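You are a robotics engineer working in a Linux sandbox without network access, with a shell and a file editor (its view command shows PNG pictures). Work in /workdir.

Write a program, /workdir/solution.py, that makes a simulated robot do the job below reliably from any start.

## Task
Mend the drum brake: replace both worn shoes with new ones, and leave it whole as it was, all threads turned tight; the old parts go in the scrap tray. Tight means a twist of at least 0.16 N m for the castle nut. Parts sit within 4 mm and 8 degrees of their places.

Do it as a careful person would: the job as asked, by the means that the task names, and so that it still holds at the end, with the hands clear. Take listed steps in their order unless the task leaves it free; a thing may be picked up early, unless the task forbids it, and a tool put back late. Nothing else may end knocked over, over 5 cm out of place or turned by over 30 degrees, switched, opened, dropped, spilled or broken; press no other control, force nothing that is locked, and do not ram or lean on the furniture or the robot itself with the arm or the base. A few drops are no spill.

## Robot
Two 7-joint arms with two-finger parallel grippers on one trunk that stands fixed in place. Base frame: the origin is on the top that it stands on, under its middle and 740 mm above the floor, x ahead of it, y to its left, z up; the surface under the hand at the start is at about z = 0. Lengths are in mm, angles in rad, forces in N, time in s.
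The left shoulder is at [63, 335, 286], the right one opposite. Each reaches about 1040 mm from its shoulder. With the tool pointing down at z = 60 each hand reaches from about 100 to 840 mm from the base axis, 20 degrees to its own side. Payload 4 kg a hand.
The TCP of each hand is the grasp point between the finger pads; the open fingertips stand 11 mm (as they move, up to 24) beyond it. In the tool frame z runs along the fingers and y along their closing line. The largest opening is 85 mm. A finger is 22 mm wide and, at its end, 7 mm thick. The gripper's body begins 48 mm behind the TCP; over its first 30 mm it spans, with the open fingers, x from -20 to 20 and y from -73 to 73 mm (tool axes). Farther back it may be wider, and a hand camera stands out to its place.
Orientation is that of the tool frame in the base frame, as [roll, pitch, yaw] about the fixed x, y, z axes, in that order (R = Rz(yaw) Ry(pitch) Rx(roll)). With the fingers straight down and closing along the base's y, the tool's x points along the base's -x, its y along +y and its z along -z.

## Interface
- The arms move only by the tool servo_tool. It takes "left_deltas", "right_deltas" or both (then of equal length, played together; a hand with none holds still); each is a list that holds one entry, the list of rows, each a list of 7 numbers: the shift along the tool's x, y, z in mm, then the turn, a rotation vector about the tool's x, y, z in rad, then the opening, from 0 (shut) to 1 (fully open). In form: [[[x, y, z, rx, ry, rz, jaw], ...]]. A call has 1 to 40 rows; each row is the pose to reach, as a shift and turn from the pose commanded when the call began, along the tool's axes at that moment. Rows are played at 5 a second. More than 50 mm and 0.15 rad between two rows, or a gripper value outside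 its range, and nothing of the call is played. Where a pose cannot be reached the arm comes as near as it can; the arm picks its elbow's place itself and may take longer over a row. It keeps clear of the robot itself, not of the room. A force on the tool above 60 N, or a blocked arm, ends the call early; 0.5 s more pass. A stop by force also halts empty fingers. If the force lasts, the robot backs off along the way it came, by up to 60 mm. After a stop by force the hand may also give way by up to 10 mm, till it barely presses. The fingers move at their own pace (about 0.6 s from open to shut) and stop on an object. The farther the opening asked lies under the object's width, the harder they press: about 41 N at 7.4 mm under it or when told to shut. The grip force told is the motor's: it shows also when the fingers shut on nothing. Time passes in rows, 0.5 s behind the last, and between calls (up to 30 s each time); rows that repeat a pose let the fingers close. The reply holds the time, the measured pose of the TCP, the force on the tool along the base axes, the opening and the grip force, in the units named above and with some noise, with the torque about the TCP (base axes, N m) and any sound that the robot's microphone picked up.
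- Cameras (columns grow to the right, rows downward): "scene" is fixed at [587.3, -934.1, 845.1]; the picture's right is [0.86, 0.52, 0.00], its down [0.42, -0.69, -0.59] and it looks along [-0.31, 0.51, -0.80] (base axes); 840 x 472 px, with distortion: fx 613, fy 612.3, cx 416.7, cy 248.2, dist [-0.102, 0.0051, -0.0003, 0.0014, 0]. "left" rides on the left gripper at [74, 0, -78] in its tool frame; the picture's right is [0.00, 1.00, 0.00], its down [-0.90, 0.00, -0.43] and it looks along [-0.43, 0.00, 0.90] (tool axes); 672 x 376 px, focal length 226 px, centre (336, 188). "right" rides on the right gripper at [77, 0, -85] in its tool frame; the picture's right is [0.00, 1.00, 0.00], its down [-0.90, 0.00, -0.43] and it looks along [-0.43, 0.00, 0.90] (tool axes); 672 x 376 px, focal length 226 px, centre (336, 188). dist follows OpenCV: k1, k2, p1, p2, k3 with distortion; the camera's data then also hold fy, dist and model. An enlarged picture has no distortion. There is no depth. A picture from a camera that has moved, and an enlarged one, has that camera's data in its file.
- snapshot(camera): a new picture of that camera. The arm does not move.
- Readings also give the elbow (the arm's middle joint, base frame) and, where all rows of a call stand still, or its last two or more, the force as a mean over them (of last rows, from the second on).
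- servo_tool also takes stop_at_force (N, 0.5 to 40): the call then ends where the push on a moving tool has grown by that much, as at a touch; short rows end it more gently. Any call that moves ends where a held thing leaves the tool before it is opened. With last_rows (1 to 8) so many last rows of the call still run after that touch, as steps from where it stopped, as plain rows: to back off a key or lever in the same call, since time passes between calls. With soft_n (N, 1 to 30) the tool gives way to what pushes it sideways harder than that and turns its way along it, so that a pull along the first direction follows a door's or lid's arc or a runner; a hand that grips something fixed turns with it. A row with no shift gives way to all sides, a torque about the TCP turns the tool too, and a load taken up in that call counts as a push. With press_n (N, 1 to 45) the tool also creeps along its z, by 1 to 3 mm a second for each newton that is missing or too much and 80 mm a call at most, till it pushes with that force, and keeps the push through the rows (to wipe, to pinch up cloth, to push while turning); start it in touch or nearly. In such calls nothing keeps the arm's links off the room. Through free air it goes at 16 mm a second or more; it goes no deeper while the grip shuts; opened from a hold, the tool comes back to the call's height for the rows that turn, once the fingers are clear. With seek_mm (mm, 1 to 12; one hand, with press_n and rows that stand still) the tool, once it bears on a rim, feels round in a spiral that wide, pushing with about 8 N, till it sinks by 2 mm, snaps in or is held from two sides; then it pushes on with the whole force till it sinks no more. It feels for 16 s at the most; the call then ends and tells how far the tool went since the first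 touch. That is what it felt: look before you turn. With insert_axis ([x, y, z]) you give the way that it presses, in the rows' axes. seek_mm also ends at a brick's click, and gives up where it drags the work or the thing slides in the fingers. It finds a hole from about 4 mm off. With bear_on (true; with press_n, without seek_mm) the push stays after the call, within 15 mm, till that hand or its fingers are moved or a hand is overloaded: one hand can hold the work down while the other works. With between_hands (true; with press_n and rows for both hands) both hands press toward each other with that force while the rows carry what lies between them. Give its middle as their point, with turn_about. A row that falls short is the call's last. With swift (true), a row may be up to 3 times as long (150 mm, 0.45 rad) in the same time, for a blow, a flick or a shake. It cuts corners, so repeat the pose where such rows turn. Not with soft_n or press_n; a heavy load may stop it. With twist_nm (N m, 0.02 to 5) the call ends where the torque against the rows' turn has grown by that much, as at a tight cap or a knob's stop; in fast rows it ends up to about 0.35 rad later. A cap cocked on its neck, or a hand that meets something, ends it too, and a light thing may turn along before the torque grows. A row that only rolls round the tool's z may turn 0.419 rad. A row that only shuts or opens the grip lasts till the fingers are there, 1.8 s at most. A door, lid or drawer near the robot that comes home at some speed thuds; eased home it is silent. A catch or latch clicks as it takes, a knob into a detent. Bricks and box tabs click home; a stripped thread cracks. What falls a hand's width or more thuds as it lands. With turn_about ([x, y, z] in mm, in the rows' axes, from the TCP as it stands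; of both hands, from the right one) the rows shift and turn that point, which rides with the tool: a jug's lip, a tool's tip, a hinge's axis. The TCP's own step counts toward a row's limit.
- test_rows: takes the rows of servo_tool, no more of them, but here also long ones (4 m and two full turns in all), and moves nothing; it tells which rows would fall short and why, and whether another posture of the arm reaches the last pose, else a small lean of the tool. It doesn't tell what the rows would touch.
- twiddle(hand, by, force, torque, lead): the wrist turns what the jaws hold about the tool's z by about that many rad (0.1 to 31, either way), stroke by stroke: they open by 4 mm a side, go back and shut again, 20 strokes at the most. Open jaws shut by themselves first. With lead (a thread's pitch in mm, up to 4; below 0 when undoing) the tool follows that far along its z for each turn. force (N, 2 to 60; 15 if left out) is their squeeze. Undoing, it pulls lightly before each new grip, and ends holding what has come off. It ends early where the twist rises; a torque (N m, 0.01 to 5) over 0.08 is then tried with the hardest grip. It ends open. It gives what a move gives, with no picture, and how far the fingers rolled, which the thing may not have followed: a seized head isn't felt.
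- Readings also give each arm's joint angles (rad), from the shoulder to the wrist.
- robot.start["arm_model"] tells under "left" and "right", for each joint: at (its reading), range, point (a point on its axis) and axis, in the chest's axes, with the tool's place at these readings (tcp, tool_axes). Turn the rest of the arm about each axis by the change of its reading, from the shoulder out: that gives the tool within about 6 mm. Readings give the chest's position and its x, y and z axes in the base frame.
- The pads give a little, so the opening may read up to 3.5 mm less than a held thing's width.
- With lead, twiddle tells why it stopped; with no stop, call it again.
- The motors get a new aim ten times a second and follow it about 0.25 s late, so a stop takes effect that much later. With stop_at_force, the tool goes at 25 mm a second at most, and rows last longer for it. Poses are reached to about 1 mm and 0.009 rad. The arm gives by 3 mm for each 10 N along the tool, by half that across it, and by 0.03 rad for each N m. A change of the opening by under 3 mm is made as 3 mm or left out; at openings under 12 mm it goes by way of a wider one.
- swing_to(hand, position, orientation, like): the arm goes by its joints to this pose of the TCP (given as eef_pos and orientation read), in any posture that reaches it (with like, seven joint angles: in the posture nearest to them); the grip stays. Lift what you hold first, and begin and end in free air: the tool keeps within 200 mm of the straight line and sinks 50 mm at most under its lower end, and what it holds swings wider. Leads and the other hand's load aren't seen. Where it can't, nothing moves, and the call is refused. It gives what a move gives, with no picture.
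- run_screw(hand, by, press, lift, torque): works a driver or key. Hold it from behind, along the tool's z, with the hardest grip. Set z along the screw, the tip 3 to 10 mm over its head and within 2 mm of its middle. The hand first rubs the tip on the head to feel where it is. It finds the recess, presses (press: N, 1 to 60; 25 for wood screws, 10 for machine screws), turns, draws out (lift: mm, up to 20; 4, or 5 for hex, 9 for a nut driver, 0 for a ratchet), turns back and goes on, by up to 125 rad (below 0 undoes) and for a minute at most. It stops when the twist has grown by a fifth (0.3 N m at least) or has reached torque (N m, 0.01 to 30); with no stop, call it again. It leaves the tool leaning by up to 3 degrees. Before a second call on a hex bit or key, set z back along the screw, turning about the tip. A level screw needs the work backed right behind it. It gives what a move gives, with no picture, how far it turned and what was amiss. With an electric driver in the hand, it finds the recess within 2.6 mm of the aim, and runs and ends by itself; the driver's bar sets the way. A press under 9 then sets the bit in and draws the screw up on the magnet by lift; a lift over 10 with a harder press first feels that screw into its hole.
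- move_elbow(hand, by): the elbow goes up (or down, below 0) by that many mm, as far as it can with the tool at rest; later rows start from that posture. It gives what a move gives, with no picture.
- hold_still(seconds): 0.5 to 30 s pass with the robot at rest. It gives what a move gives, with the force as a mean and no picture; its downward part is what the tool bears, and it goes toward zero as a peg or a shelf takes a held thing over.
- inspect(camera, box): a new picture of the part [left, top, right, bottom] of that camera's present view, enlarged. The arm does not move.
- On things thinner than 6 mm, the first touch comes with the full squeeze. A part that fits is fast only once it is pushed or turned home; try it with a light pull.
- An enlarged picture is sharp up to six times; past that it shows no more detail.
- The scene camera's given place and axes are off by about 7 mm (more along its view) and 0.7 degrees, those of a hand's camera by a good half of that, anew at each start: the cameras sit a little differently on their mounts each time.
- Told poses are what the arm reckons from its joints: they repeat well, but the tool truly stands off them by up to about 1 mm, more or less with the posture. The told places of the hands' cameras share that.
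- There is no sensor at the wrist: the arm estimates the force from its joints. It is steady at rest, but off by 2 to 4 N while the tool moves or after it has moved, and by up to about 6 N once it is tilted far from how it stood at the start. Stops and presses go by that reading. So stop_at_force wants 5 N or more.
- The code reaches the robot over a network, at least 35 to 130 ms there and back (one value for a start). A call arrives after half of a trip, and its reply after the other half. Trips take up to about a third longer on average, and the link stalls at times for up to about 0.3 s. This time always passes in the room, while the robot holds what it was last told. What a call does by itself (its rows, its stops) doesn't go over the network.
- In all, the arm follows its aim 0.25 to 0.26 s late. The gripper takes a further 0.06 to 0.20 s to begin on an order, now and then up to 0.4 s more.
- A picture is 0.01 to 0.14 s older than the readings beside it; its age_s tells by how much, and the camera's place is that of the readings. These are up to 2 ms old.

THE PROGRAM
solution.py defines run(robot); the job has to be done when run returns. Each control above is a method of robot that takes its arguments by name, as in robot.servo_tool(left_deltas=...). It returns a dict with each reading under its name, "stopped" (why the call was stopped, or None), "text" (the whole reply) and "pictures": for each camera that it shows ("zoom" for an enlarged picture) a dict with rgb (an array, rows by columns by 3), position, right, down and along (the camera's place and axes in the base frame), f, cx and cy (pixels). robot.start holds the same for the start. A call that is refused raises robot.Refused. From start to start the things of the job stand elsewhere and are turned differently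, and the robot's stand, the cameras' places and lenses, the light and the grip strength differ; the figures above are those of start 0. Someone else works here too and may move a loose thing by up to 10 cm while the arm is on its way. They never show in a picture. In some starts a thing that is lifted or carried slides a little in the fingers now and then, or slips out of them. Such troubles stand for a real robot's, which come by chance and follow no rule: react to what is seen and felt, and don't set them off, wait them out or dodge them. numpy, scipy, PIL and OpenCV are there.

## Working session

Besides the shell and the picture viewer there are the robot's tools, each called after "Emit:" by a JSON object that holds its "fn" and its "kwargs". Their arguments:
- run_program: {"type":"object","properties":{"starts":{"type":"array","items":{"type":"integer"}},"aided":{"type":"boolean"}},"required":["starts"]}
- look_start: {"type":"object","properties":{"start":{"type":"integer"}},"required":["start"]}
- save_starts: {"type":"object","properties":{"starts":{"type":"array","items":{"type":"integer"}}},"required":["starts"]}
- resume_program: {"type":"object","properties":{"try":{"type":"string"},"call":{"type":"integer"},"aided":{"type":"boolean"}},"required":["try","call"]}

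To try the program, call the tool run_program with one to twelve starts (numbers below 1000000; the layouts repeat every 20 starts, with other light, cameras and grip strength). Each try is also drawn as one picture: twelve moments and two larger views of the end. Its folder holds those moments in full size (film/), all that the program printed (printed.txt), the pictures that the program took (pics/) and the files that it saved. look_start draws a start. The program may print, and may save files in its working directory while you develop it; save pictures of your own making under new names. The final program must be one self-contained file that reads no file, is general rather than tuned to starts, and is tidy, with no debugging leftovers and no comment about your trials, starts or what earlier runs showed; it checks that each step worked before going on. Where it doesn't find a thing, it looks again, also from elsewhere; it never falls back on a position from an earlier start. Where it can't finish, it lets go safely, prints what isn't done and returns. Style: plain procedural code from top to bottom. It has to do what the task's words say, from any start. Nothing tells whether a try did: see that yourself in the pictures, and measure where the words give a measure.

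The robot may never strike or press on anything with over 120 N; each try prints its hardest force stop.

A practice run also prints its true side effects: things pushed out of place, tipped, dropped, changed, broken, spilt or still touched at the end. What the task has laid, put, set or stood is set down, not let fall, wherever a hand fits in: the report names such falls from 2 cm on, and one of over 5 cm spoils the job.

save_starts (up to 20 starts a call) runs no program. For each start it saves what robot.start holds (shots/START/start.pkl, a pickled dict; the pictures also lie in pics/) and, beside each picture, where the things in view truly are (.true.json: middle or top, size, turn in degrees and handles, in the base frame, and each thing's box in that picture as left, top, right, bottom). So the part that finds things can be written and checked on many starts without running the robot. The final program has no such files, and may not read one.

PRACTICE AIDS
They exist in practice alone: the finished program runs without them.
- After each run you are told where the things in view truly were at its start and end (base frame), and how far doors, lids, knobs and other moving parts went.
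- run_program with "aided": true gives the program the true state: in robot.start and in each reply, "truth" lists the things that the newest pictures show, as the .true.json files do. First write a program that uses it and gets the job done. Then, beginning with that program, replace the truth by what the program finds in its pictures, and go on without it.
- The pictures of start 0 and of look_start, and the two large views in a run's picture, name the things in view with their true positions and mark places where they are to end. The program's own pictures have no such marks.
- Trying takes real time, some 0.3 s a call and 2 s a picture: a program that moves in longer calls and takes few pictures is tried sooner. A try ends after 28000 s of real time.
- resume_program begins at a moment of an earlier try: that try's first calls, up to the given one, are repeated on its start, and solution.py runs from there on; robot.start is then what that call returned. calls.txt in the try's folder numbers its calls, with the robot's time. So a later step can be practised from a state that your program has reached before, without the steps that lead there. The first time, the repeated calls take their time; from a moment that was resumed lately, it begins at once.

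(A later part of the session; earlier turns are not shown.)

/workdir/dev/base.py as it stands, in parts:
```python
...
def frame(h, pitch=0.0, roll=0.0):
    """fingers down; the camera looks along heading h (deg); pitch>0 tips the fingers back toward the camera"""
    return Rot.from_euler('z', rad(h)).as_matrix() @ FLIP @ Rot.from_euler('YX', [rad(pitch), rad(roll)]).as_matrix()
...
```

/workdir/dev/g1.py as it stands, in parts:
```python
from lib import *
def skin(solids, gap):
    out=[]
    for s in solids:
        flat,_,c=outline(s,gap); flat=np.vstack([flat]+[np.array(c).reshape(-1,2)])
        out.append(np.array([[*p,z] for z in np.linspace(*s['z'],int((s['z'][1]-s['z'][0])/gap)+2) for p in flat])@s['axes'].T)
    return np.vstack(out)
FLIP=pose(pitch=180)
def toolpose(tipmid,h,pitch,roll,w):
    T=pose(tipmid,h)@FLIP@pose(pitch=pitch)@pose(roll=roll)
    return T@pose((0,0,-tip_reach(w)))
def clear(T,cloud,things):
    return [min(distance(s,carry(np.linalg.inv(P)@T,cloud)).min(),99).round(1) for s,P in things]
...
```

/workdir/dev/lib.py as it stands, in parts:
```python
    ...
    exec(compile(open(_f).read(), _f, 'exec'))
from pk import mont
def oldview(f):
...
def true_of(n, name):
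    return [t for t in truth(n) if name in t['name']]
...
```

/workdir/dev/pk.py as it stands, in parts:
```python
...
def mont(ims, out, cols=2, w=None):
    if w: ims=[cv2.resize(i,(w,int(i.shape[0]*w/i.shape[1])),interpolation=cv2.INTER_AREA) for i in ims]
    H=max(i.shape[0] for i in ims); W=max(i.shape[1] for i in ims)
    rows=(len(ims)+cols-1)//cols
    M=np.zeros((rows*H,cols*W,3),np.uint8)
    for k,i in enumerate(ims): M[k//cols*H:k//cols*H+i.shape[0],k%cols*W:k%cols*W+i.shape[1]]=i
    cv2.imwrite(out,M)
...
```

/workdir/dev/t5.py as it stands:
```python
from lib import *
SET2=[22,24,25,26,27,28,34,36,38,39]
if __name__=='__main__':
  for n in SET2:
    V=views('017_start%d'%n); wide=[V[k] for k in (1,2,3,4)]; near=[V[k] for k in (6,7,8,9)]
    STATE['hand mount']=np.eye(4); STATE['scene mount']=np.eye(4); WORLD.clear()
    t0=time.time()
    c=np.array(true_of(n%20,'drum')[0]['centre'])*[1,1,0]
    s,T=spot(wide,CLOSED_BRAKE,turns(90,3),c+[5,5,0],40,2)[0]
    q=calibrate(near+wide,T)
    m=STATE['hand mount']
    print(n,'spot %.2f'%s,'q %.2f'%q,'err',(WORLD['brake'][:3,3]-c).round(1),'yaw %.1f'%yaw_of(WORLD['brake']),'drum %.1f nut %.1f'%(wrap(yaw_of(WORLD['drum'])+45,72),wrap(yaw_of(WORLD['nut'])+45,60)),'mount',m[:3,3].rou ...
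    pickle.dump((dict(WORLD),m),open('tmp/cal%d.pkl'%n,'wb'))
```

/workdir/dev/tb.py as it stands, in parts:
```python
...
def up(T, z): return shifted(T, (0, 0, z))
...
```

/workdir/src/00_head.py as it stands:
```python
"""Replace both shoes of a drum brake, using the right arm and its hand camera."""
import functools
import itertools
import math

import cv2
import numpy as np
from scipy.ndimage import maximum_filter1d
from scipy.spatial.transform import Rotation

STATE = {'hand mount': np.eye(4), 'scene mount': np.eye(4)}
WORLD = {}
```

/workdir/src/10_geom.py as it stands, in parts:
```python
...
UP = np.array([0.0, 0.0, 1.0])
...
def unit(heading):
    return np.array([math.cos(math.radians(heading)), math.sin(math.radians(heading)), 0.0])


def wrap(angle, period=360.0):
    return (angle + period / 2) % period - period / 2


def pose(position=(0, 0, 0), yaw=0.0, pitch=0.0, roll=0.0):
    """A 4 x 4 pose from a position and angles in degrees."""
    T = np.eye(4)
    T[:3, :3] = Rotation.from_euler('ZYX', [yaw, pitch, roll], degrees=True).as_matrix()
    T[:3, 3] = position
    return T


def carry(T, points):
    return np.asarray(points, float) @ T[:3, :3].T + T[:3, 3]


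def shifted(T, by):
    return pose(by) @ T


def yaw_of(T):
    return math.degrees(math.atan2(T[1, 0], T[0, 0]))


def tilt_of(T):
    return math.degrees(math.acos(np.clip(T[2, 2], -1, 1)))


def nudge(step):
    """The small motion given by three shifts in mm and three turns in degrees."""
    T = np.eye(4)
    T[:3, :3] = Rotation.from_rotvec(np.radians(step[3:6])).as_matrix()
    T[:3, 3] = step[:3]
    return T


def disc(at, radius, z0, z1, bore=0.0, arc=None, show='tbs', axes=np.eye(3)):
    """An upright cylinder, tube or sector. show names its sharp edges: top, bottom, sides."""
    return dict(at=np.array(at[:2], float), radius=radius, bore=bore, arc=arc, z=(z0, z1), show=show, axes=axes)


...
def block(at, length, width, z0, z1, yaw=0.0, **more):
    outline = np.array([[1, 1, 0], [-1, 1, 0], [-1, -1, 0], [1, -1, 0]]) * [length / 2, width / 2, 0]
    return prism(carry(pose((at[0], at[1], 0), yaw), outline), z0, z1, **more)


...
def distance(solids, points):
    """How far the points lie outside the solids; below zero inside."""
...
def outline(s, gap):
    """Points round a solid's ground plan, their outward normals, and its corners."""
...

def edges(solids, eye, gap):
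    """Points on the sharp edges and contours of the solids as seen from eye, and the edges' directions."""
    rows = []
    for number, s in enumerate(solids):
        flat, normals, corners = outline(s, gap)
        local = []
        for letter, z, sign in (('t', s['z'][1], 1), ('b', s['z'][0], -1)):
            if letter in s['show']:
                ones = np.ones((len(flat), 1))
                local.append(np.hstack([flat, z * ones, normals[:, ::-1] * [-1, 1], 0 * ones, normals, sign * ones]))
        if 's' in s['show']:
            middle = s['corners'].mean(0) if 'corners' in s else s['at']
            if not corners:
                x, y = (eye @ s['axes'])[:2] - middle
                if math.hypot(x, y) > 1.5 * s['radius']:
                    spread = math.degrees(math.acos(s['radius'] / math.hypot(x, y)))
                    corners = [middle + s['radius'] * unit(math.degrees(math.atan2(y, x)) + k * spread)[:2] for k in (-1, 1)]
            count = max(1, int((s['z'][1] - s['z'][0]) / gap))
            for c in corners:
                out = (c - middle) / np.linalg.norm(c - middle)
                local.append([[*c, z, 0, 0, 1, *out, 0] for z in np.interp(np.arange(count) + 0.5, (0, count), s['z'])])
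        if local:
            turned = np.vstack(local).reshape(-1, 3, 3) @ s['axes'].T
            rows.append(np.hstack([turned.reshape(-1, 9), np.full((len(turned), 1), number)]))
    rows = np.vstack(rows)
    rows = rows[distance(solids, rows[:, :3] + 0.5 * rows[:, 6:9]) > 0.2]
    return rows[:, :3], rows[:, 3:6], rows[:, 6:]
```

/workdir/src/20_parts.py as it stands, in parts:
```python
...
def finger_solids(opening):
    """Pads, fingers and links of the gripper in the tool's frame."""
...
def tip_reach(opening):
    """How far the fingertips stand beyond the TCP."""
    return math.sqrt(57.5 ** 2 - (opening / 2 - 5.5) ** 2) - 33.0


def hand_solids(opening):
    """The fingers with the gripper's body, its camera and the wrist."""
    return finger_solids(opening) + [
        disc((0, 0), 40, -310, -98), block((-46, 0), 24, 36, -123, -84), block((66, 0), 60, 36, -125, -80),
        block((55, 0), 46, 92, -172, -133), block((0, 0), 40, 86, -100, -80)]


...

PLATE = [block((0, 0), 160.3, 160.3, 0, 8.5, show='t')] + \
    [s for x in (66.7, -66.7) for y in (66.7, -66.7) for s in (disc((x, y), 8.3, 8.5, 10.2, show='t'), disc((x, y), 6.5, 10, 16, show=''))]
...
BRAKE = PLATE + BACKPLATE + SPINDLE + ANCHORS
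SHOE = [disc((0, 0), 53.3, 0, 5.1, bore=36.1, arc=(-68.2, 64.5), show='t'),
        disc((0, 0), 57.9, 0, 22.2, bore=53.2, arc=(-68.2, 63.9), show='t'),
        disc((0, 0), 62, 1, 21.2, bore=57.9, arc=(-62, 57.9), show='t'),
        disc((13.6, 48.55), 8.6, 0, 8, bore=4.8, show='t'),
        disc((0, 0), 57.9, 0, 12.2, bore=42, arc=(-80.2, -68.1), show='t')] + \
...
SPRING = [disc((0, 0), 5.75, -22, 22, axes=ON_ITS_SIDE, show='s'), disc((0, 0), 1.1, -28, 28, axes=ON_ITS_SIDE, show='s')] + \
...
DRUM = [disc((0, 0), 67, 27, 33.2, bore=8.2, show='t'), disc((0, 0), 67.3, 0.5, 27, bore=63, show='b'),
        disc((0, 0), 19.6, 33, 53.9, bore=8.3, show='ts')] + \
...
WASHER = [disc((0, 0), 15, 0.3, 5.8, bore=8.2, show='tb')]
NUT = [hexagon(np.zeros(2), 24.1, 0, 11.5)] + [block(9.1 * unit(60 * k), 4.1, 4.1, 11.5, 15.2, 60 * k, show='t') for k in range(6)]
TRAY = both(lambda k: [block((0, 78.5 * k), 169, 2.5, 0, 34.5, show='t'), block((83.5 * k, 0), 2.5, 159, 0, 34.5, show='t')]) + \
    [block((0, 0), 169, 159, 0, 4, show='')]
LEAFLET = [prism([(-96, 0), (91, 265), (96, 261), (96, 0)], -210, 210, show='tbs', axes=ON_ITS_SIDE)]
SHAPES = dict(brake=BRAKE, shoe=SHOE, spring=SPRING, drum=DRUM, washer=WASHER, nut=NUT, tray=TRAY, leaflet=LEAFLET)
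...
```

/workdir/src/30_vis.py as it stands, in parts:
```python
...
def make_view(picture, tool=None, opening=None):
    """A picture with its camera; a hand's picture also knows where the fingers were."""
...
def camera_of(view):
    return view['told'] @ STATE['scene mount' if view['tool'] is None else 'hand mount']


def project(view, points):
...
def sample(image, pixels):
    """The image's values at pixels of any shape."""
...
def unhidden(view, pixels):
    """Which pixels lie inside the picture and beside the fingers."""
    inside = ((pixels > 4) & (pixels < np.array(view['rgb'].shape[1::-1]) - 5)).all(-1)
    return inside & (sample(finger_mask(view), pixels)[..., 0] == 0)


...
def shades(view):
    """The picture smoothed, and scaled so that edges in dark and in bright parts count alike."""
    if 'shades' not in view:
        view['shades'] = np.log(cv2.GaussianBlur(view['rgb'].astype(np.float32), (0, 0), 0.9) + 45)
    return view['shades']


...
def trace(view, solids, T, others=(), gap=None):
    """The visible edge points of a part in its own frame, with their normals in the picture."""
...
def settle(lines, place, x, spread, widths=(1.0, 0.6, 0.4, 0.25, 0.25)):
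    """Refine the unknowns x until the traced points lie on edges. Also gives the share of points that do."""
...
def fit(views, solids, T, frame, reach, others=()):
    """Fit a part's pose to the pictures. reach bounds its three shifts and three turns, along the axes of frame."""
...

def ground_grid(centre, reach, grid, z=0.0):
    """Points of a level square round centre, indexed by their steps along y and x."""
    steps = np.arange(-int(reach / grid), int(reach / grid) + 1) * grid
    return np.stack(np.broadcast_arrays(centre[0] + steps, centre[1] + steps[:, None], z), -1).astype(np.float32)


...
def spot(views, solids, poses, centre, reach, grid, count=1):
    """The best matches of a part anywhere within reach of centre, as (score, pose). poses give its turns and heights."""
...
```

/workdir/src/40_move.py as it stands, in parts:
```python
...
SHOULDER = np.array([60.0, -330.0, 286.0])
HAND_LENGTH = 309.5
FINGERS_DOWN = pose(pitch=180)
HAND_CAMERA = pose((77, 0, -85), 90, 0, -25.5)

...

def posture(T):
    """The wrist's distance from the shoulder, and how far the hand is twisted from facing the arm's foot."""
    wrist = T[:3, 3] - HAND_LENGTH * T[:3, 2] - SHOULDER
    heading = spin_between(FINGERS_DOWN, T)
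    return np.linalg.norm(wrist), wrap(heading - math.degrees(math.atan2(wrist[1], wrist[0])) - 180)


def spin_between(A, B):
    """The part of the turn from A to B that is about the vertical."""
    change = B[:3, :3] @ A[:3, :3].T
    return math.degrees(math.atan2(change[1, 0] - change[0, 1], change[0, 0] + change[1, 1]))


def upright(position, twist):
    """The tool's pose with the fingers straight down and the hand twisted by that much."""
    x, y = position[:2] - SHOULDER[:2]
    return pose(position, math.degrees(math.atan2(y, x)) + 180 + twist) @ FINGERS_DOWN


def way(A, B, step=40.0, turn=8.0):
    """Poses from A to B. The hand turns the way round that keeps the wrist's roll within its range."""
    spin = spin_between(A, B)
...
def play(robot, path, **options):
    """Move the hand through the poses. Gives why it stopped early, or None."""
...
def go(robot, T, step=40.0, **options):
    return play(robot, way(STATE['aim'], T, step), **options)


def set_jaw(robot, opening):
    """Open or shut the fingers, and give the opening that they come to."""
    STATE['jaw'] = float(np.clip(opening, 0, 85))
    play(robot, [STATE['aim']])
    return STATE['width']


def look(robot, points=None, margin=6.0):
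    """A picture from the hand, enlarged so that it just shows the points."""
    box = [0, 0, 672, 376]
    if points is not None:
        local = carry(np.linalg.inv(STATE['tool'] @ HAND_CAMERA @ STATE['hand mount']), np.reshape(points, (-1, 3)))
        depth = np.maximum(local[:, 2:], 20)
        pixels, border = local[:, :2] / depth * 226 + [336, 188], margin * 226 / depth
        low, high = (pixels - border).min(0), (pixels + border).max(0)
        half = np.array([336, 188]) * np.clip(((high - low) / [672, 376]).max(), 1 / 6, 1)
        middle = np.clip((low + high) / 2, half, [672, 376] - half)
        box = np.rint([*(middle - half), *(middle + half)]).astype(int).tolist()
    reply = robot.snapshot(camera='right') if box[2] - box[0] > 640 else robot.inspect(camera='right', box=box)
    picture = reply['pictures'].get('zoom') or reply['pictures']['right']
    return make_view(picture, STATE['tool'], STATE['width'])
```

View /workdir/tmp/a.png

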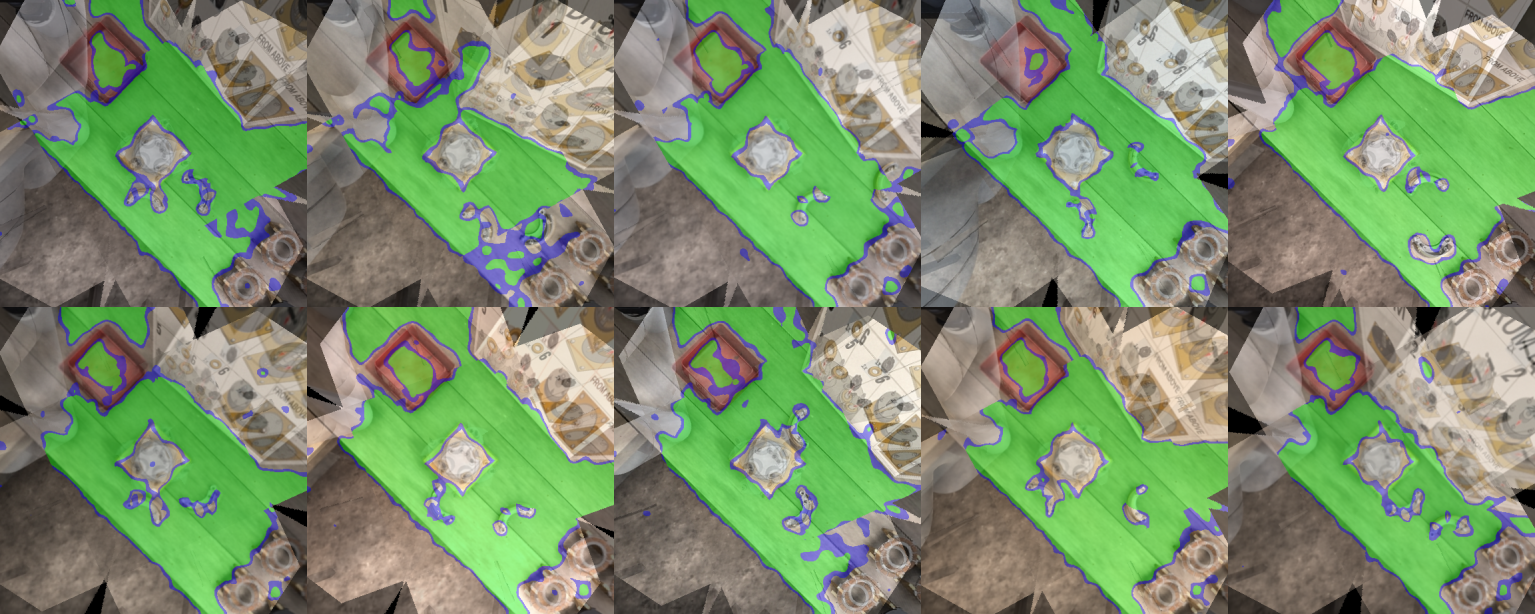

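```bash
cd /workdir
python3 - <<'E'
import re
p='/workdir/src/00_head.py'; s=open(p).read()
s=s.replace("STATE = {'hand mount': np.eye(4), 'scene mount': np.eye(4)}\nWORLD = {}\n","STATE = {}\nWORLD = {}\n\n\nclass Stuck(Exception):\n    \"\"\"The job cannot go on.\"\"\"\n")
open(p,'w').write(s)
p='/workdir/src/10_geom.py'; s=open(p).read()
s=s.replace('''def yaw_of(T):''','''def raised(T, by):
    return shifted(T, by * UP)


def yaw_of(T):''')
s=s.replace('''def edges(solids''','''def skin(solids, gap):
    """Points on the rims and walls of the solids."""
    points = []
    for s in solids:
        flat, _, corners = outline(s, gap)
        levels = np.linspace(*s['z'], int((s['z'][1] - s['z'][0]) / gap) + 2)
        points.append(np.array([[*p, z] for z in levels for p in [*flat, *corners]]) @ s['axes'].T)
    return np.vstack(points)


def edges(solids''')
open(p,'w').write(s)
p='/workdir/src/20_parts.py'; s=open(p).read()
s=s[:s.index('LEAFLET =')]+'''ARM = [disc((0, 0), 55, 0, 350)]
SHAPES = dict(brake=BRAKE, shoe=SHOE, spring=SPRING, drum=DRUM, washer=WASHER, nut=NUT, tray=TRAY, arm=ARM)
SKINS = {name: skin(solids, 5.0) for name, solids in SHAPES.items()}
STACK = dict(drum=47.0, washer=101.0, nut=107.0)


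def kind(name):
    return name.split()[-1]


def shape(name):
    return SHAPES[kind(name)]


def middle(name):
    return (SKINS[kind(name)].min(0) + SKINS[kind(name)].max(0)) / 2


def girth(name):
    """The radius of a part's ground plan."""
    return np.linalg.norm((SKINS[kind(name)] - middle(name))[:, :2], axis=1).max()


def apart(name, A, B):
    """How far a part's farthest point moves from one pose to the other."""
    return np.linalg.norm(carry(A, SKINS[kind(name)]) - carry(B, SKINS[kind(name)]), axis=1).max()


def others(name=None):
    """The shapes and poses of all known things but one."""
    return [(shape(other), T) for other, T in WORLD.items() if other != name]


'''
s=s.replace('''def hand_solids(opening):
    """The fingers with the gripper's body, its camera and the wrist."""
    return finger_solids(opening) + [
        disc((0, 0), 40, -310, -98), block((-46, 0), 24, 36, -123, -84), block((66, 0), 60, 36, -125, -80),
        block((55, 0), 46, 92, -172, -133), block((0, 0), 40, 86, -100, -80)]
''','''@functools.cache
def hand_skin(opening):
    """Points on the whole hand, closest together at the fingers' ends."""
    solids = finger_solids(opening)
    return np.vstack([skin([s], 2.5 if s['corners'][:, 1].max() > 0 else 5.0) for s in solids] + [HAND_BODY])
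''')
s=s.replace('''PLATE = [block''','''HAND_BODY = skin([disc((0, 0), 42, -340, -98), block((-46, 0), 24, 36, -123, -84), block((66, 0), 60, 36, -125, -80),
                  block((55, 0), 46, 92, -172, -133), block((0, 0), 40, 86, -100, -80)], 12.0)
PLATE = [block''',1)
open(p,'w').write(s)

p='/workdir/src/40_move.py'; s=open(p).read()
a=s.index('def posture'); b=s.index('def upright')
s=s[:a]+'''def spin_between(A, B):
    """The part of the turn from A to B that is about the vertical."""
    change = B[..., :3, :3] @ A[:3, :3].T
    return np.degrees(np.arctan2(change[..., 1, 0] - change[..., 0, 1], change[..., 0, 0] + change[..., 1, 1]))


def posture(T):
    """The wrist's distance from the shoulder, and how far the hand is twisted from facing the arm's foot."""
    wrist = T[..., :3, 3] - HAND_LENGTH * T[..., :3, 2] - SHOULDER
    bearing = np.degrees(np.arctan2(wrist[..., 1], wrist[..., 0]))
    return np.linalg.norm(wrist, axis=-1), wrap(spin_between(FINGERS_DOWN, T) - bearing - 180)


'''+s[b:]
s=s.replace("HAND_LENGTH = 309.5\n","HAND_LENGTH = 309.5\nLEAST_STRETCH = 242.0\n")
s=s.replace('''def look(robot''','''def room(points, skip=None):
    """How far the points stay from the known things, from the bench and from what may stand beside it."""
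    cells = np.rint((points[:, :2] - STATE['map'][0, 0, :2]) / MAP_GRID).astype(int).clip(0, len(STATE['map']) - 1)
    least = min(25.0, (points[:, 2] - STATE['heights'][cells[:, 1], cells[:, 0]]).min())
    for name, T in WORLD.items():
        local, extent = carry(np.linalg.inv(T), points), SKINS[kind(name)]
        local = local[((local > extent.min(0) - least) & (local < extent.max(0) + least)).all(1)]
        if name != skip and len(local):
            least = min(least, distance(shape(name), local).min())
    return least


def headroom(T):
    """How far a pose must rise for the hand and its load to pass freely, and for the arm to reach it."""
    points = hand_skin(round(STATE['width']))[::3]
    if STATE['held']:
        points = np.vstack([points, carry(np.linalg.inv(STATE['grip']), SKINS[kind(STATE['held'])])])
    points = carry(T, points)
    rise = max(0.0, 40 - points[:, 2].min())
    while (lack := 13 - room(points + rise * UP)) > 0 or posture(raised(T, rise))[0] < LEAST_STRETCH:
        rise += max(lack, 4)
    return rise


def travel(robot, goal):
    """Take the hand to a pose: up, round the arm's foot as low as is free, and down. Gives why it stopped, or None."""
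    start, step = STATE['aim'], 12.0 if STATE['held'] else 20.0
    path = [start] + way(start, goal, step)
    spokes = np.array([T[:3, 3] - SHOULDER for T in path]) * [1, 1, 0]
    lengths = np.linalg.norm(spokes, axis=1, keepdims=True)
    bends = spokes * (np.linspace(lengths[0], lengths[-1], len(path)) / lengths - 1)
    path = [shifted(T, bend + (min(start[2, 3], goal[2, 3]) - T[2, 3]) * UP) for T, bend in zip(path, bends)]
    rises = np.array([headroom(T) for T in path])
    rises[[0, -1]] = np.maximum(rises[[0, -1]], np.array([start[2, 3], goal[2, 3]]) - path[0][2, 3])
    path = [raised(T, (rises - step * np.abs(np.arange(len(path)) - k)).max()) for k, T in enumerate(path)]
    return play(robot, way(start, path[0], step) + path[:1] + path + path[-1:] * 2 + way(path[-1], goal, step))


def look(robot''')
s=s.replace("HAND_CAMERA =","MAP_GRID = 2.0\nHAND_CAMERA =")
open(p,'w').write(s)
E
cat > src/45_plan.py <<'E'
# ---------------------------------------------------------------- choosing a grip and a place

def grips(width, opening, places, pitches, depths, makeshift=False):
    """Tool poses in a part's frame. The fingers close along each place's y, with their tips each depth past it."""
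    return [dict(pose=place @ pose(yaw=turn) @ FINGERS_DOWN @ pose(pitch=pitch) @ pose((0, 0, depth - tip_reach(width))),
                 width=width, opening=opening, makeshift=makeshift, cost=0.4 * rank + 2 * makeshift)
            for place in places for turn in (0, 180) for pitch in pitches for rank, depth in enumerate(depths)]


ALL_ROUND = range(-180, 180, 15)
NUT_FLATS, NUT_CORNERS = ([pose((0, 0, 6), yaw) for yaw in range(first, 180, 60)] for first in (30, 0))
WASHER_RIM, DRUM_HUB = ([pose((0, 0, z), yaw) for yaw in range(0, 180, 15)] for z in (3, 46))
GRIPS = dict(
    nut=grips(24, 38, NUT_FLATS, [0], [4.5]) + grips(24, 36, NUT_FLATS, ALL_ROUND, [7, 4, 1, -2], True)
    + grips(28, 38, NUT_CORNERS, ALL_ROUND, [7, 4, 1, -2], True),
    washer=grips(30, 42, WASHER_RIM, [0], [2]) + grips(30, 38, WASHER_RIM, ALL_ROUND, [7, 2, -1], True),
    drum=grips(40, 58, DRUM_HUB, [0], [8]) + grips(40, 54, DRUM_HUB, [-30, -15, 0, 15, 30], [6, 2], True),
    spring=grips(12, 17, [pose((x, 0, 0), roll=roll) for x in (-12, -6, 0, 6, 12) for roll in range(-30, 31, 6)],
                 [-21, -14, -7, 0, 7, 14, 21], [3, 1.2])
    + grips(12, 17, [pose((x, 0, 0), roll=roll) for x in (-14, 0, 14) for roll in range(-120, 121, 12)],
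            [-20, 0, 20], [3, 1.2], True),
    shoe=grips(10, 18, [pose(56.3 * unit(a) + 14 * UP, a + 90) for a in (-12, 0, 12)], [-30, -24, -18, -9, 0, 9, 18, 24, 30], [2])
    + grips(10, 18, [pose(56.3 * unit(a) + 16 * UP, a + 90) for a in (-20, 0, 20)], range(-60, 61, 15), [2], True)
    + grips(26, 36, [pose(49 * unit(a) + 3 * UP, a + 90) for a in range(-50, 51, 25)], ALL_ROUND, [6], True)
    + grips(22, 32, [pose(56 * unit(a) + 11 * UP, a, 0, 90) for a in range(-60, 61, 20)], ALL_ROUND, [6], True))


def strain(T, openings):
    """How awkward tool poses are for the arm; infinite where it cannot take them."""
    stretch, twist = posture(T)
    lean = np.degrees(np.arccos(np.clip(-T[..., 2, 2], -1, 1)))
    tips = T[..., 2, 3] + 22 * T[..., 2, 2] - 11 * np.abs(T[..., 2, 0]) - (openings / 2 + 7) * np.abs(T[..., 2, 1])
    cost = (lean / 25) ** 2 + (twist / 110) ** 2 + (np.maximum(290 - stretch, 0) / 50) ** 2
    return np.where((stretch > LEAST_STRETCH) & (stretch < 700) & (lean < 48) & (np.abs(twist) < 150) & (tips > 0), cost, np.inf)


def tightness(T, grip, skip):
    """A cost for how narrowly the hand gets to a pose and away, along its fingers and straight up."""
    wide, shut = hand_skin(grip['opening']), hand_skin(grip['width'])
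    least = room(carry(T, shut), skip[0]) + 2.5
    for back in (0, 3, 10, 20, 32, 46, 60):
        if least < 1.5 + 1.2 * (back == 0):
            return np.inf
        least = min(least, room(carry(T, wide - back * UP), skip[1]) + 2.5 * (back == 0), room(carry(T, shut) + (back + 3) * UP, skip[0]))
    return 1.5 * max(4 - least, 0) + 0.1 * max(10 - least, 0) if least > 1.5 else np.inf


def plan(name, goals, makeshift=False):
    """The best grip and goal for moving a part, or None. goals are (cost, pose)."""
    choice = [grip for grip in GRIPS[kind(name)] if makeshift or not grip['makeshift']]
    G, openings, costs = (np.array([grip[key] for grip in choice]) for key in ('pose', 'opening', 'cost'))
    costs = costs + strain(WORLD[name] @ G, openings)
    usable = np.flatnonzero(np.isfinite(costs))
    totals = np.array([cost + costs[usable] + strain(goal @ G[usable], openings[usable]) for cost, goal in goals])
    taking, best, least, tried = {}, None, np.inf, 0
    for flat in np.argsort(totals, axis=None):
        row, column = divmod(flat, len(usable))
        if totals[row, column] >= least or tried > 800:
            break
        grip, goal = choice[usable[column]], goals[row][1]
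        if column not in taking:
            taking[column] = tightness(WORLD[name] @ grip['pose'], grip, (name, None))
        if totals[row, column] + taking[column] < least:
            tried += 1
            total = totals[row, column] + taking[column] + tightness(goal @ grip['pose'], grip, (name, name))
            if total < least:
                best, least = (grip, goal), total
    return best


def standing(name, turn, place):
    """A part's pose when it is turned like that, with its middle over the place and its lowest point on it."""
    points = carry(turn, SKINS[kind(name)])
    return shifted(turn, place - [*carry(turn, middle(name))[:2], points[:, 2].min()])


def free_places(name, count):
    """Places on bare bench with room for a part, as (cost, point): near it, and far from edges and other things."""
    points = STATE['map'][::6, ::6].reshape(-1, 3).astype(float)
    margin = STATE['inland'][::6, ::6].ravel() - girth(name)
    gap = np.min([distance(solids, carry(np.linalg.inv(T), points + 5 * UP)) for solids, T in others(name)], 0) - girth(name)
    costs = np.linalg.norm(points - carry(WORLD[name], middle(name)) * [1, 1, 0], axis=1) / 100 \
        + np.maximum(60 - margin, 0) / 25 + np.maximum(45 - gap, 0) / 12 \
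        + np.maximum(290 - np.linalg.norm((points - SHOULDER)[:, :2], axis=1), 0) / 30
    costs[(margin < 8) | (gap < 12)] = np.inf
    places = []
    while len(places) < count and np.isfinite(costs.min()):
        places.append((costs.min(), points[costs.argmin()]))
        costs[np.linalg.norm(points - places[-1][1], axis=1) < 30] = np.inf
    return places


def bench_goals(name):
    """Upright poses for a part on the bench. A spring may also lie rolled a little."""
    return [(cost, standing(name, pose(yaw=yaw, roll=roll), place)) for cost, place in free_places(name, 8)
            for yaw in range(0, 360, 30) for roll in ((-20, 0, 20) if kind(name) == 'spring' else (0,))]


def tray_goals(name):
    """Poses for a shoe in the tray, the ones off its middle first so that another finds room."""
    goals = []
    for x, y, yaw in itertools.product(range(-45, 46, 15), range(-45, 46, 15), range(0, 360, 30)):
        T = WORLD['tray'] @ standing(name, pose(yaw=yaw), np.array([x, y, 4.0]))
        points = carry(np.linalg.inv(WORLD['tray']) @ T, SKINS['shoe'])
        if (np.abs(points[:, :2]) < [75, 70]).all():
            crowded = room(carry(T, SKINS['shoe']) + 6 * UP, name) < 5
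            goals.append((8 * crowded - math.hypot(x, y) / 15, raised(T, 27 * crowded)))
    return goals


def regrip_plan(name, goals):
    """A move to the bench that turns a part so that it can be taken to one of the goals, or at least nearer to upright."""
    fitting = np.array([grip['pose'] for grip in GRIPS[kind(name)] if not grip['makeshift'] and any(
        np.isfinite(strain(goal @ grip['pose'], grip['opening'])) and np.isfinite(tightness(goal @ grip['pose'], grip, (name, name)))
        for _, goal in goals[:12])]).reshape(-1, 4, 4)
    upright_goals = [(cost + strain(T @ fitting, 18).min(initial=np.inf), T) for cost, T in bench_goals(name)]
    turn = shifted(WORLD[name], -WORLD[name][:3, 3])
    tipped = [nudge([0, 0, 0, *(angle * unit(axis))]) @ turn for axis in range(0, 360, 15) for angle in (30, 45, 60, 75)]
    tipped = sorted((T for T in tipped if tilt_of(T) < tilt_of(turn) - 15), key=tilt_of)[:24]
    return plan(name, upright_goals, True) or plan(name, [
        (cost + tilt_of(T) / 6, standing(name, pose(yaw=yaw) @ T, place + 5 * UP))
        for cost, place in free_places(name, 3) for T in tipped for yaw in range(0, 360, 45)], True)


E
cat > src/50_survey.py <<'E'
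# ---------------------------------------------------------------- the first look round

CLOSED_BRAKE = PLATE + [dict(s, z=(s['z'][0] + STACK['drum'], s['z'][1] + STACK['drum'])) for s in DRUM[:3]]


def turns(period, step, z=0.0):
    return [pose((0, 0, z), yaw) for yaw in np.arange(0, period, step)]


def calibrate(views, T):
    """Find how the hand camera sits on its mount, and the brake with its drum, washer and nut. Gives the fit's quality."""
    seen = [fit([view], CLOSED_BRAKE, T, T, (14, 14, 12, 0, 0, 3))[0] for view in views]
    A = np.vstack([np.hstack([-view['told'][:3, :3], np.eye(3, 2)]) for view in views])
    misses, weights = np.concatenate([U[:3, 3] - T[:3, 3] for U in seen]), np.ones(len(A))
    for _ in range(6):
        x = np.linalg.lstsq(A * weights[:, None], misses * weights, rcond=None)[0]
        weights = 1 / np.hypot(1.5, misses - A @ x)
    STATE['hand mount'] = STATE['hand mount'] @ pose(x[:3])
    WORLD['brake'] = shifted(T, (*x[3:], 0)) @ pose(yaw=np.median([yaw_of(np.linalg.inv(T) @ U) for U in seen]))
    for name, z in STACK.items():
        WORLD[name] = WORLD['brake'] @ pose((0, 0, z))
    names = ['brake', *STACK]
    for widths in ((2, 1.3, 0.8, 0.5), (0.6, 0.4, 0.25, 0.25)):
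        for name, period in (('drum', 72), ('nut', 60)):
            WORLD[name] = best_of(fit(views, shape(name), WORLD[name] @ U, WORLD[name], (0, 0, 0, 0, 0, 8), others(name))
                                  for U in turns(period, 12))[0]
        mount, brake = STATE['hand mount'], WORLD['brake']
        lines = [dict(trace(view, shape(name), WORLD[name], others(name)), pose=np.linalg.inv(brake) @ WORLD[name])
                 for view in views for name in names]

        def place(x):
            STATE['hand mount'] = mount @ nudge(x[:6])
            return [project(line['view'], carry(brake @ pose(x[6:9], x[9]) @ line['pose'], line['points'])) for line in lines]

        x, share = settle(lines, place, np.zeros(10), np.array([3, 3, 3, 0.6, 0.6, 0.6, 3, 3, 0.03, 2]), widths)
        place(x)
        for name in names:
            WORLD[name] = brake @ pose(x[6:9], x[9]) @ np.linalg.inv(brake) @ WORLD[name]
    return share


def map_bench(views):
    """Bare bench is where the wood's grain in two pictures agrees. Beyond it anything may stand, the taller the farther."""
    def blur(image, width):
        return cv2.GaussianBlur(image, (0, 0), width)

    points, grains = ground_grid(WORLD['brake'][:3, 3], 480, MAP_GRID), []
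    for view in views:
        pixels = project(view, points)
        image, seen = sample(shades(view), pixels).mean(-1), unhidden(view, pixels)
        grain = blur(image, 0.6) - blur(image, 2)
        grains.append((seen * grain / np.sqrt(blur(grain * grain, 2) + 1e-5), seen))
    bench = np.any([(blur(a * b, 7) > 0.48 * np.sqrt(blur(a * a, 7) * blur(b * b, 7) + 1e-3)) & sees_a & sees_b
                    for (a, sees_a), (b, sees_b) in itertools.combinations(grains, 2)], 0)
    for solids, T in others():
        bench |= distance(solids, carry(np.linalg.inv(T), points + 3 * UP)) < 28
    patches = label(binary_fill_holes(bench))[0]
    bench = patches == patches[len(points) // 2, len(points) // 2]
    STATE.update(map=points, inland=distance_transform_edt(np.pad(bench, 1))[1:-1, 1:-1] * MAP_GRID,
                 heights=np.minimum(2.5 * MAP_GRID * distance_transform_edt(~bench), 290))


def find_brake(robot):
    """Look at the brake from all round, from high up and from close by. Gives the wide pictures."""
    first = [make_view(robot.start['pictures']['scene']), make_view(robot.start['pictures']['right'], STATE['tool'], 85)]
    go(robot, raised(STATE['aim'], max(0, HIGH - STATE['aim'][2, 3])))
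    set_jaw(robot, 0)
    for bearing in (0, -40, 40, -80):
        score, T = best_of((spot([view], CLOSED_BRAKE, turns(90, 5), SHOULDER + (250, 0, 0), 450, 3)[0] for view in first), 0)
        if score > 0.31:
            centre, wide, near = T[:3, 3], [], []
            go(robot, upright(centre + HIGH * UP, 0))
            for twist in (-135, -45, 45, 135):
                go(robot, upright(centre + HIGH * UP, twist) @ pose((100, 0, 0)))
                wide.append(look(robot))
            score, T = spot(wide, CLOSED_BRAKE, turns(90, 3), centre, 50, 2)[0]
        if score > 0.28:
            centre = T[:3, 3]
            go(robot, upright(centre + HIGH * UP, 135))
            for twist, side in ((135, 35), (45, -35), (-45, 35), (-135, -35)):
                go(robot, upright(centre + 180 * UP, twist) @ pose((-10, side, 0)))
                near.append(look(robot, centre + 70 * UP, 85))
            if calibrate(near + wide, T) > 0.5:
                return wide
            STATE['hand mount'] = np.eye(4)
        go(robot, raised(STATE['aim'], HIGH - STATE['aim'][2, 3]))
        go(robot, upright(SHOULDER * [1, 1, 0] + 350 * unit(bearing) + HIGH * UP, 90))
        first = [look(robot), make_view(robot.snapshot(camera='scene')['pictures']['scene'])]
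    raise Stuck('the brake was not found')


def survey(robot):
    """Find the brake, the scrap tray, the two new shoes and the bare bench."""
    WORLD['arm'] = pose(SHOULDER * [1, 1, 0])
    views = find_brake(robot)
    centre = WORLD['brake'][:3, 3]
    for bearing in (45, 135, 225, 315):
        for name, period in (('tray', 180), ('first new shoe', 360), ('second new shoe', 360)):
            if name not in WORLD:
                matches = spot(views, shape(name), turns(period, 5), centre, 430, 2.5, 8)
                matches = [fit(views, shape(name), T, T @ pose(middle(name)), (8, 14, 0, 0, 0, 8), others())
                           for _, T in matches if not clashes(name, T)]
                T, quality = best_of(matches)
                if quality > 0.45:
                    WORLD[name] = T
        if len(WORLD) == 8:
            return map_bench(views)
        go(robot, raised(STATE['aim'], HIGH - STATE['aim'][2, 3]))
        for twist in (-90, 90):
            go(robot, upright(centre + 130 * unit(bearing) + HIGH * UP, twist))
            views.append(look(robot))
    raise Stuck('the scrap tray or a new shoe was not found')


E
python3 - <<'E'
p='/workdir/src/00_head.py'; s=open(p).read()
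s=s.replace("from scipy.ndimage import maximum_filter1d","from scipy.ndimage import binary_fill_holes, distance_transform_edt, label, maximum_filter1d")
open(p,'w').write(s)
p='/workdir/src/40_move.py'; s=open(p).read()
s=s.replace("MAP_GRID = 2.0\n","HIGH = 320.0\nMAP_GRID = 2.0\n")
open(p,'w').write(s)
p='/workdir/src/30_vis.py'; s=open(p).read()
s=s.replace('''def ground_grid(''','''def best_of(pairs, key=1):
    return max(pairs, key=lambda pair: pair[key], default=(None, 0.0))


def clashes(name, T):
    """Whether a part in that pose would lie inside another thing."""
    points = carry(T, SKINS[kind(name)])
    return any(np.mean(distance(solids, carry(np.linalg.inv(U), points)) < -0.8) > 0.04 for solids, U in others(name))


def ground_grid(''')
s=s.replace("    return view['told'] @ STATE['scene mount' if view['tool'] is None else 'hand mount']","    return view['told'] if view['tool'] is None else view['told'] @ STATE['hand mount']")
open(p,'w').write(s)
p='/workdir/dev/lib.py'; s=open(p).read()
s=s.replace("from pk import mont","STATE['hand mount'] = np.eye(4)\nfrom pk import mont")
open(p,'w').write(s)
E
cat > dev/t7.py <<'E'
from lib import *
from t5 import SET2
ims=[]
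for n in SET2:
    V=views('017_start%d'%n); wide=[V[k] for k in (1,2,3,4)]; near=[V[k] for k in (6,7,8,9)]
    STATE['hand mount']=np.eye(4); WORLD.clear(); WORLD['arm']=pose(SHOULDER*[1,1,0]); t0=time.time()
    c=np.array(true_of(n%20,'drum')[0]['centre'])*[1,1,0]
    s,T=spot(wide,CLOSED_BRAKE,turns(90,3),c+[5,5,0],50,2)[0]
    q=calibrate(near+wide,T); out=[n,'q %.2f nut %.1f'%(q,wrap(yaw_of(WORLD['nut'])+45,60))]
    for name, period in (('tray', 180), ('first new shoe', 360), ('second new shoe', 360)):
        matches = spot(wide, shape(name), turns(period, 5), c, 430, 2.5, 8)
        m = [(*fit(wide, shape(name), T, T @ pose(middle(name)), (8, 14, 0, 0, 0, 8), others()),s) for s, T in matches if not clashes(name, T)]
        m.sort(key=lambda a:-a[1]); WORLD[name]=T=m[0][0]
        tt=[t for t in true_of(n%20,kind(name)) if 'centre' in t]
        e=min(((np.linalg.norm((carry(T,middle(name))-t['centre'])[:2]),wrap(yaw_of(T)-t['yaw'],period)) for t in tt),default=(0,0))
        out.append('| %s e %.1f %.0f '%(kind(name),*e)+' '.join('%.2f/%.2f'%(a[1],a[2]) for a in m[:3]))
    map_bench(wide); print(*out,'%.0fs'%(time.time()-t0))
    pickle.dump((dict(WORLD),dict(STATE)),open('tmp/sur%d.pkl'%n,'wb'))
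    im=np.dstack([np.clip(STATE['inland']*3,0,255),(STATE['inland']>0)*120,STATE['heights']*0.8]).astype(np.uint8); ims.append(im[::-1].copy())
mont(ims,'tmp/a.png',5,240)
E
python3 dev/t7.py
```

```text
22 q 0.81 nut 0.0 | tray e 0.0 0 0.64/0.63 0.43/0.33 0.43/0.32 | shoe e 1.1 1 0.73/0.45 0.63/0.41 0.44/0.27 | shoe e 0.3 0 0.63/0.41 0.44/0.27 0.39/0.26 20s
24 q 0.80 nut 0.0 | tray e 0.0 0 0.61/0.63 0.45/0.29 0.45/0.25 | shoe e 0.8 -0 0.68/0.43 0.58/0.39 0.44/0.27 | shoe e 0.7 1 0.58/0.39 0.44/0.27 0.40/0.26 20s
25 q 0.75 nut -0.3 | tray e 2.8 -0 0.57/0.63 0.42/0.27 0.38/0.23 | shoe e 1.7 -0 0.60/0.42 0.47/0.36 0.36/0.27 | shoe e 8.2 11 0.47/0.36 0.36/0.27 0.31/0.25 21s
26 q 0.78 nut -0.0 | tray e 0.0 0 0.60/0.59 0.45/0.26 0.40/0.24 | shoe e 0.4 0 0.68/0.44 0.67/0.38 0.42/0.24 | shoe e 0.6 1 0.67/0.38 0.42/0.24 0.39/0.25 20s
27 q 0.82 nut -0.0 | tray e 0.0 0 0.64/0.68 0.47/0.34 0.46/0.37 | shoe e 1.0 0 0.77/0.40 0.68/0.43 0.46/0.24 | shoe e 0.6 0 0.68/0.43 0.46/0.24 0.45/0.24 20s
28 q 0.76 nut 0.1 | tray e 0.0 0 0.61/0.73 0.44/0.32 0.37/0.24 | shoe e 0.7 1 0.68/0.42 0.54/0.39 0.38/0.25 | shoe e 1.0 0 0.54/0.39 0.38/0.25 0.32/0.27 21s
34 q 0.79 nut -0.1 | tray e 1.6 1 0.67/0.72 0.40/0.35 0.35/0.27 | shoe e 0.7 1 0.65/0.38 0.61/0.40 0.46/0.25 | shoe e 1.2 0 0.61/0.40 0.46/0.25 0.36/0.24 23s
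36 q 0.82 nut 0.3 | tray e 0.0 0 0.66/0.72 0.44/0.33 0.42/0.26 | shoe e 0.8 0 0.75/0.46 0.73/0.46 0.47/0.28 | shoe e 1.3 1 0.73/0.46 0.47/0.28 0.43/0.26 21s
38 q 0.78 nut 0.0 | tray e 0.0 0 0.60/0.65 0.39/0.24 0.38/0.26 | shoe e 0.3 1 0.64/0.42 0.60/0.36 0.37/0.27 | shoe e 0.7 0 0.60/0.36 0.37/0.27 0.36/0.25 21s
39 q 0.71 nut 0.2 | tray e 0.0 0 0.55/0.63 0.42/0.25 0.36/0.23 | shoe e 1.2 1 0.65/0.48 0.54/0.43 0.44/0.29 | shoe e 1.2 1 0.65/0.48 0.54/0.43 0.44/0.29 25s
```

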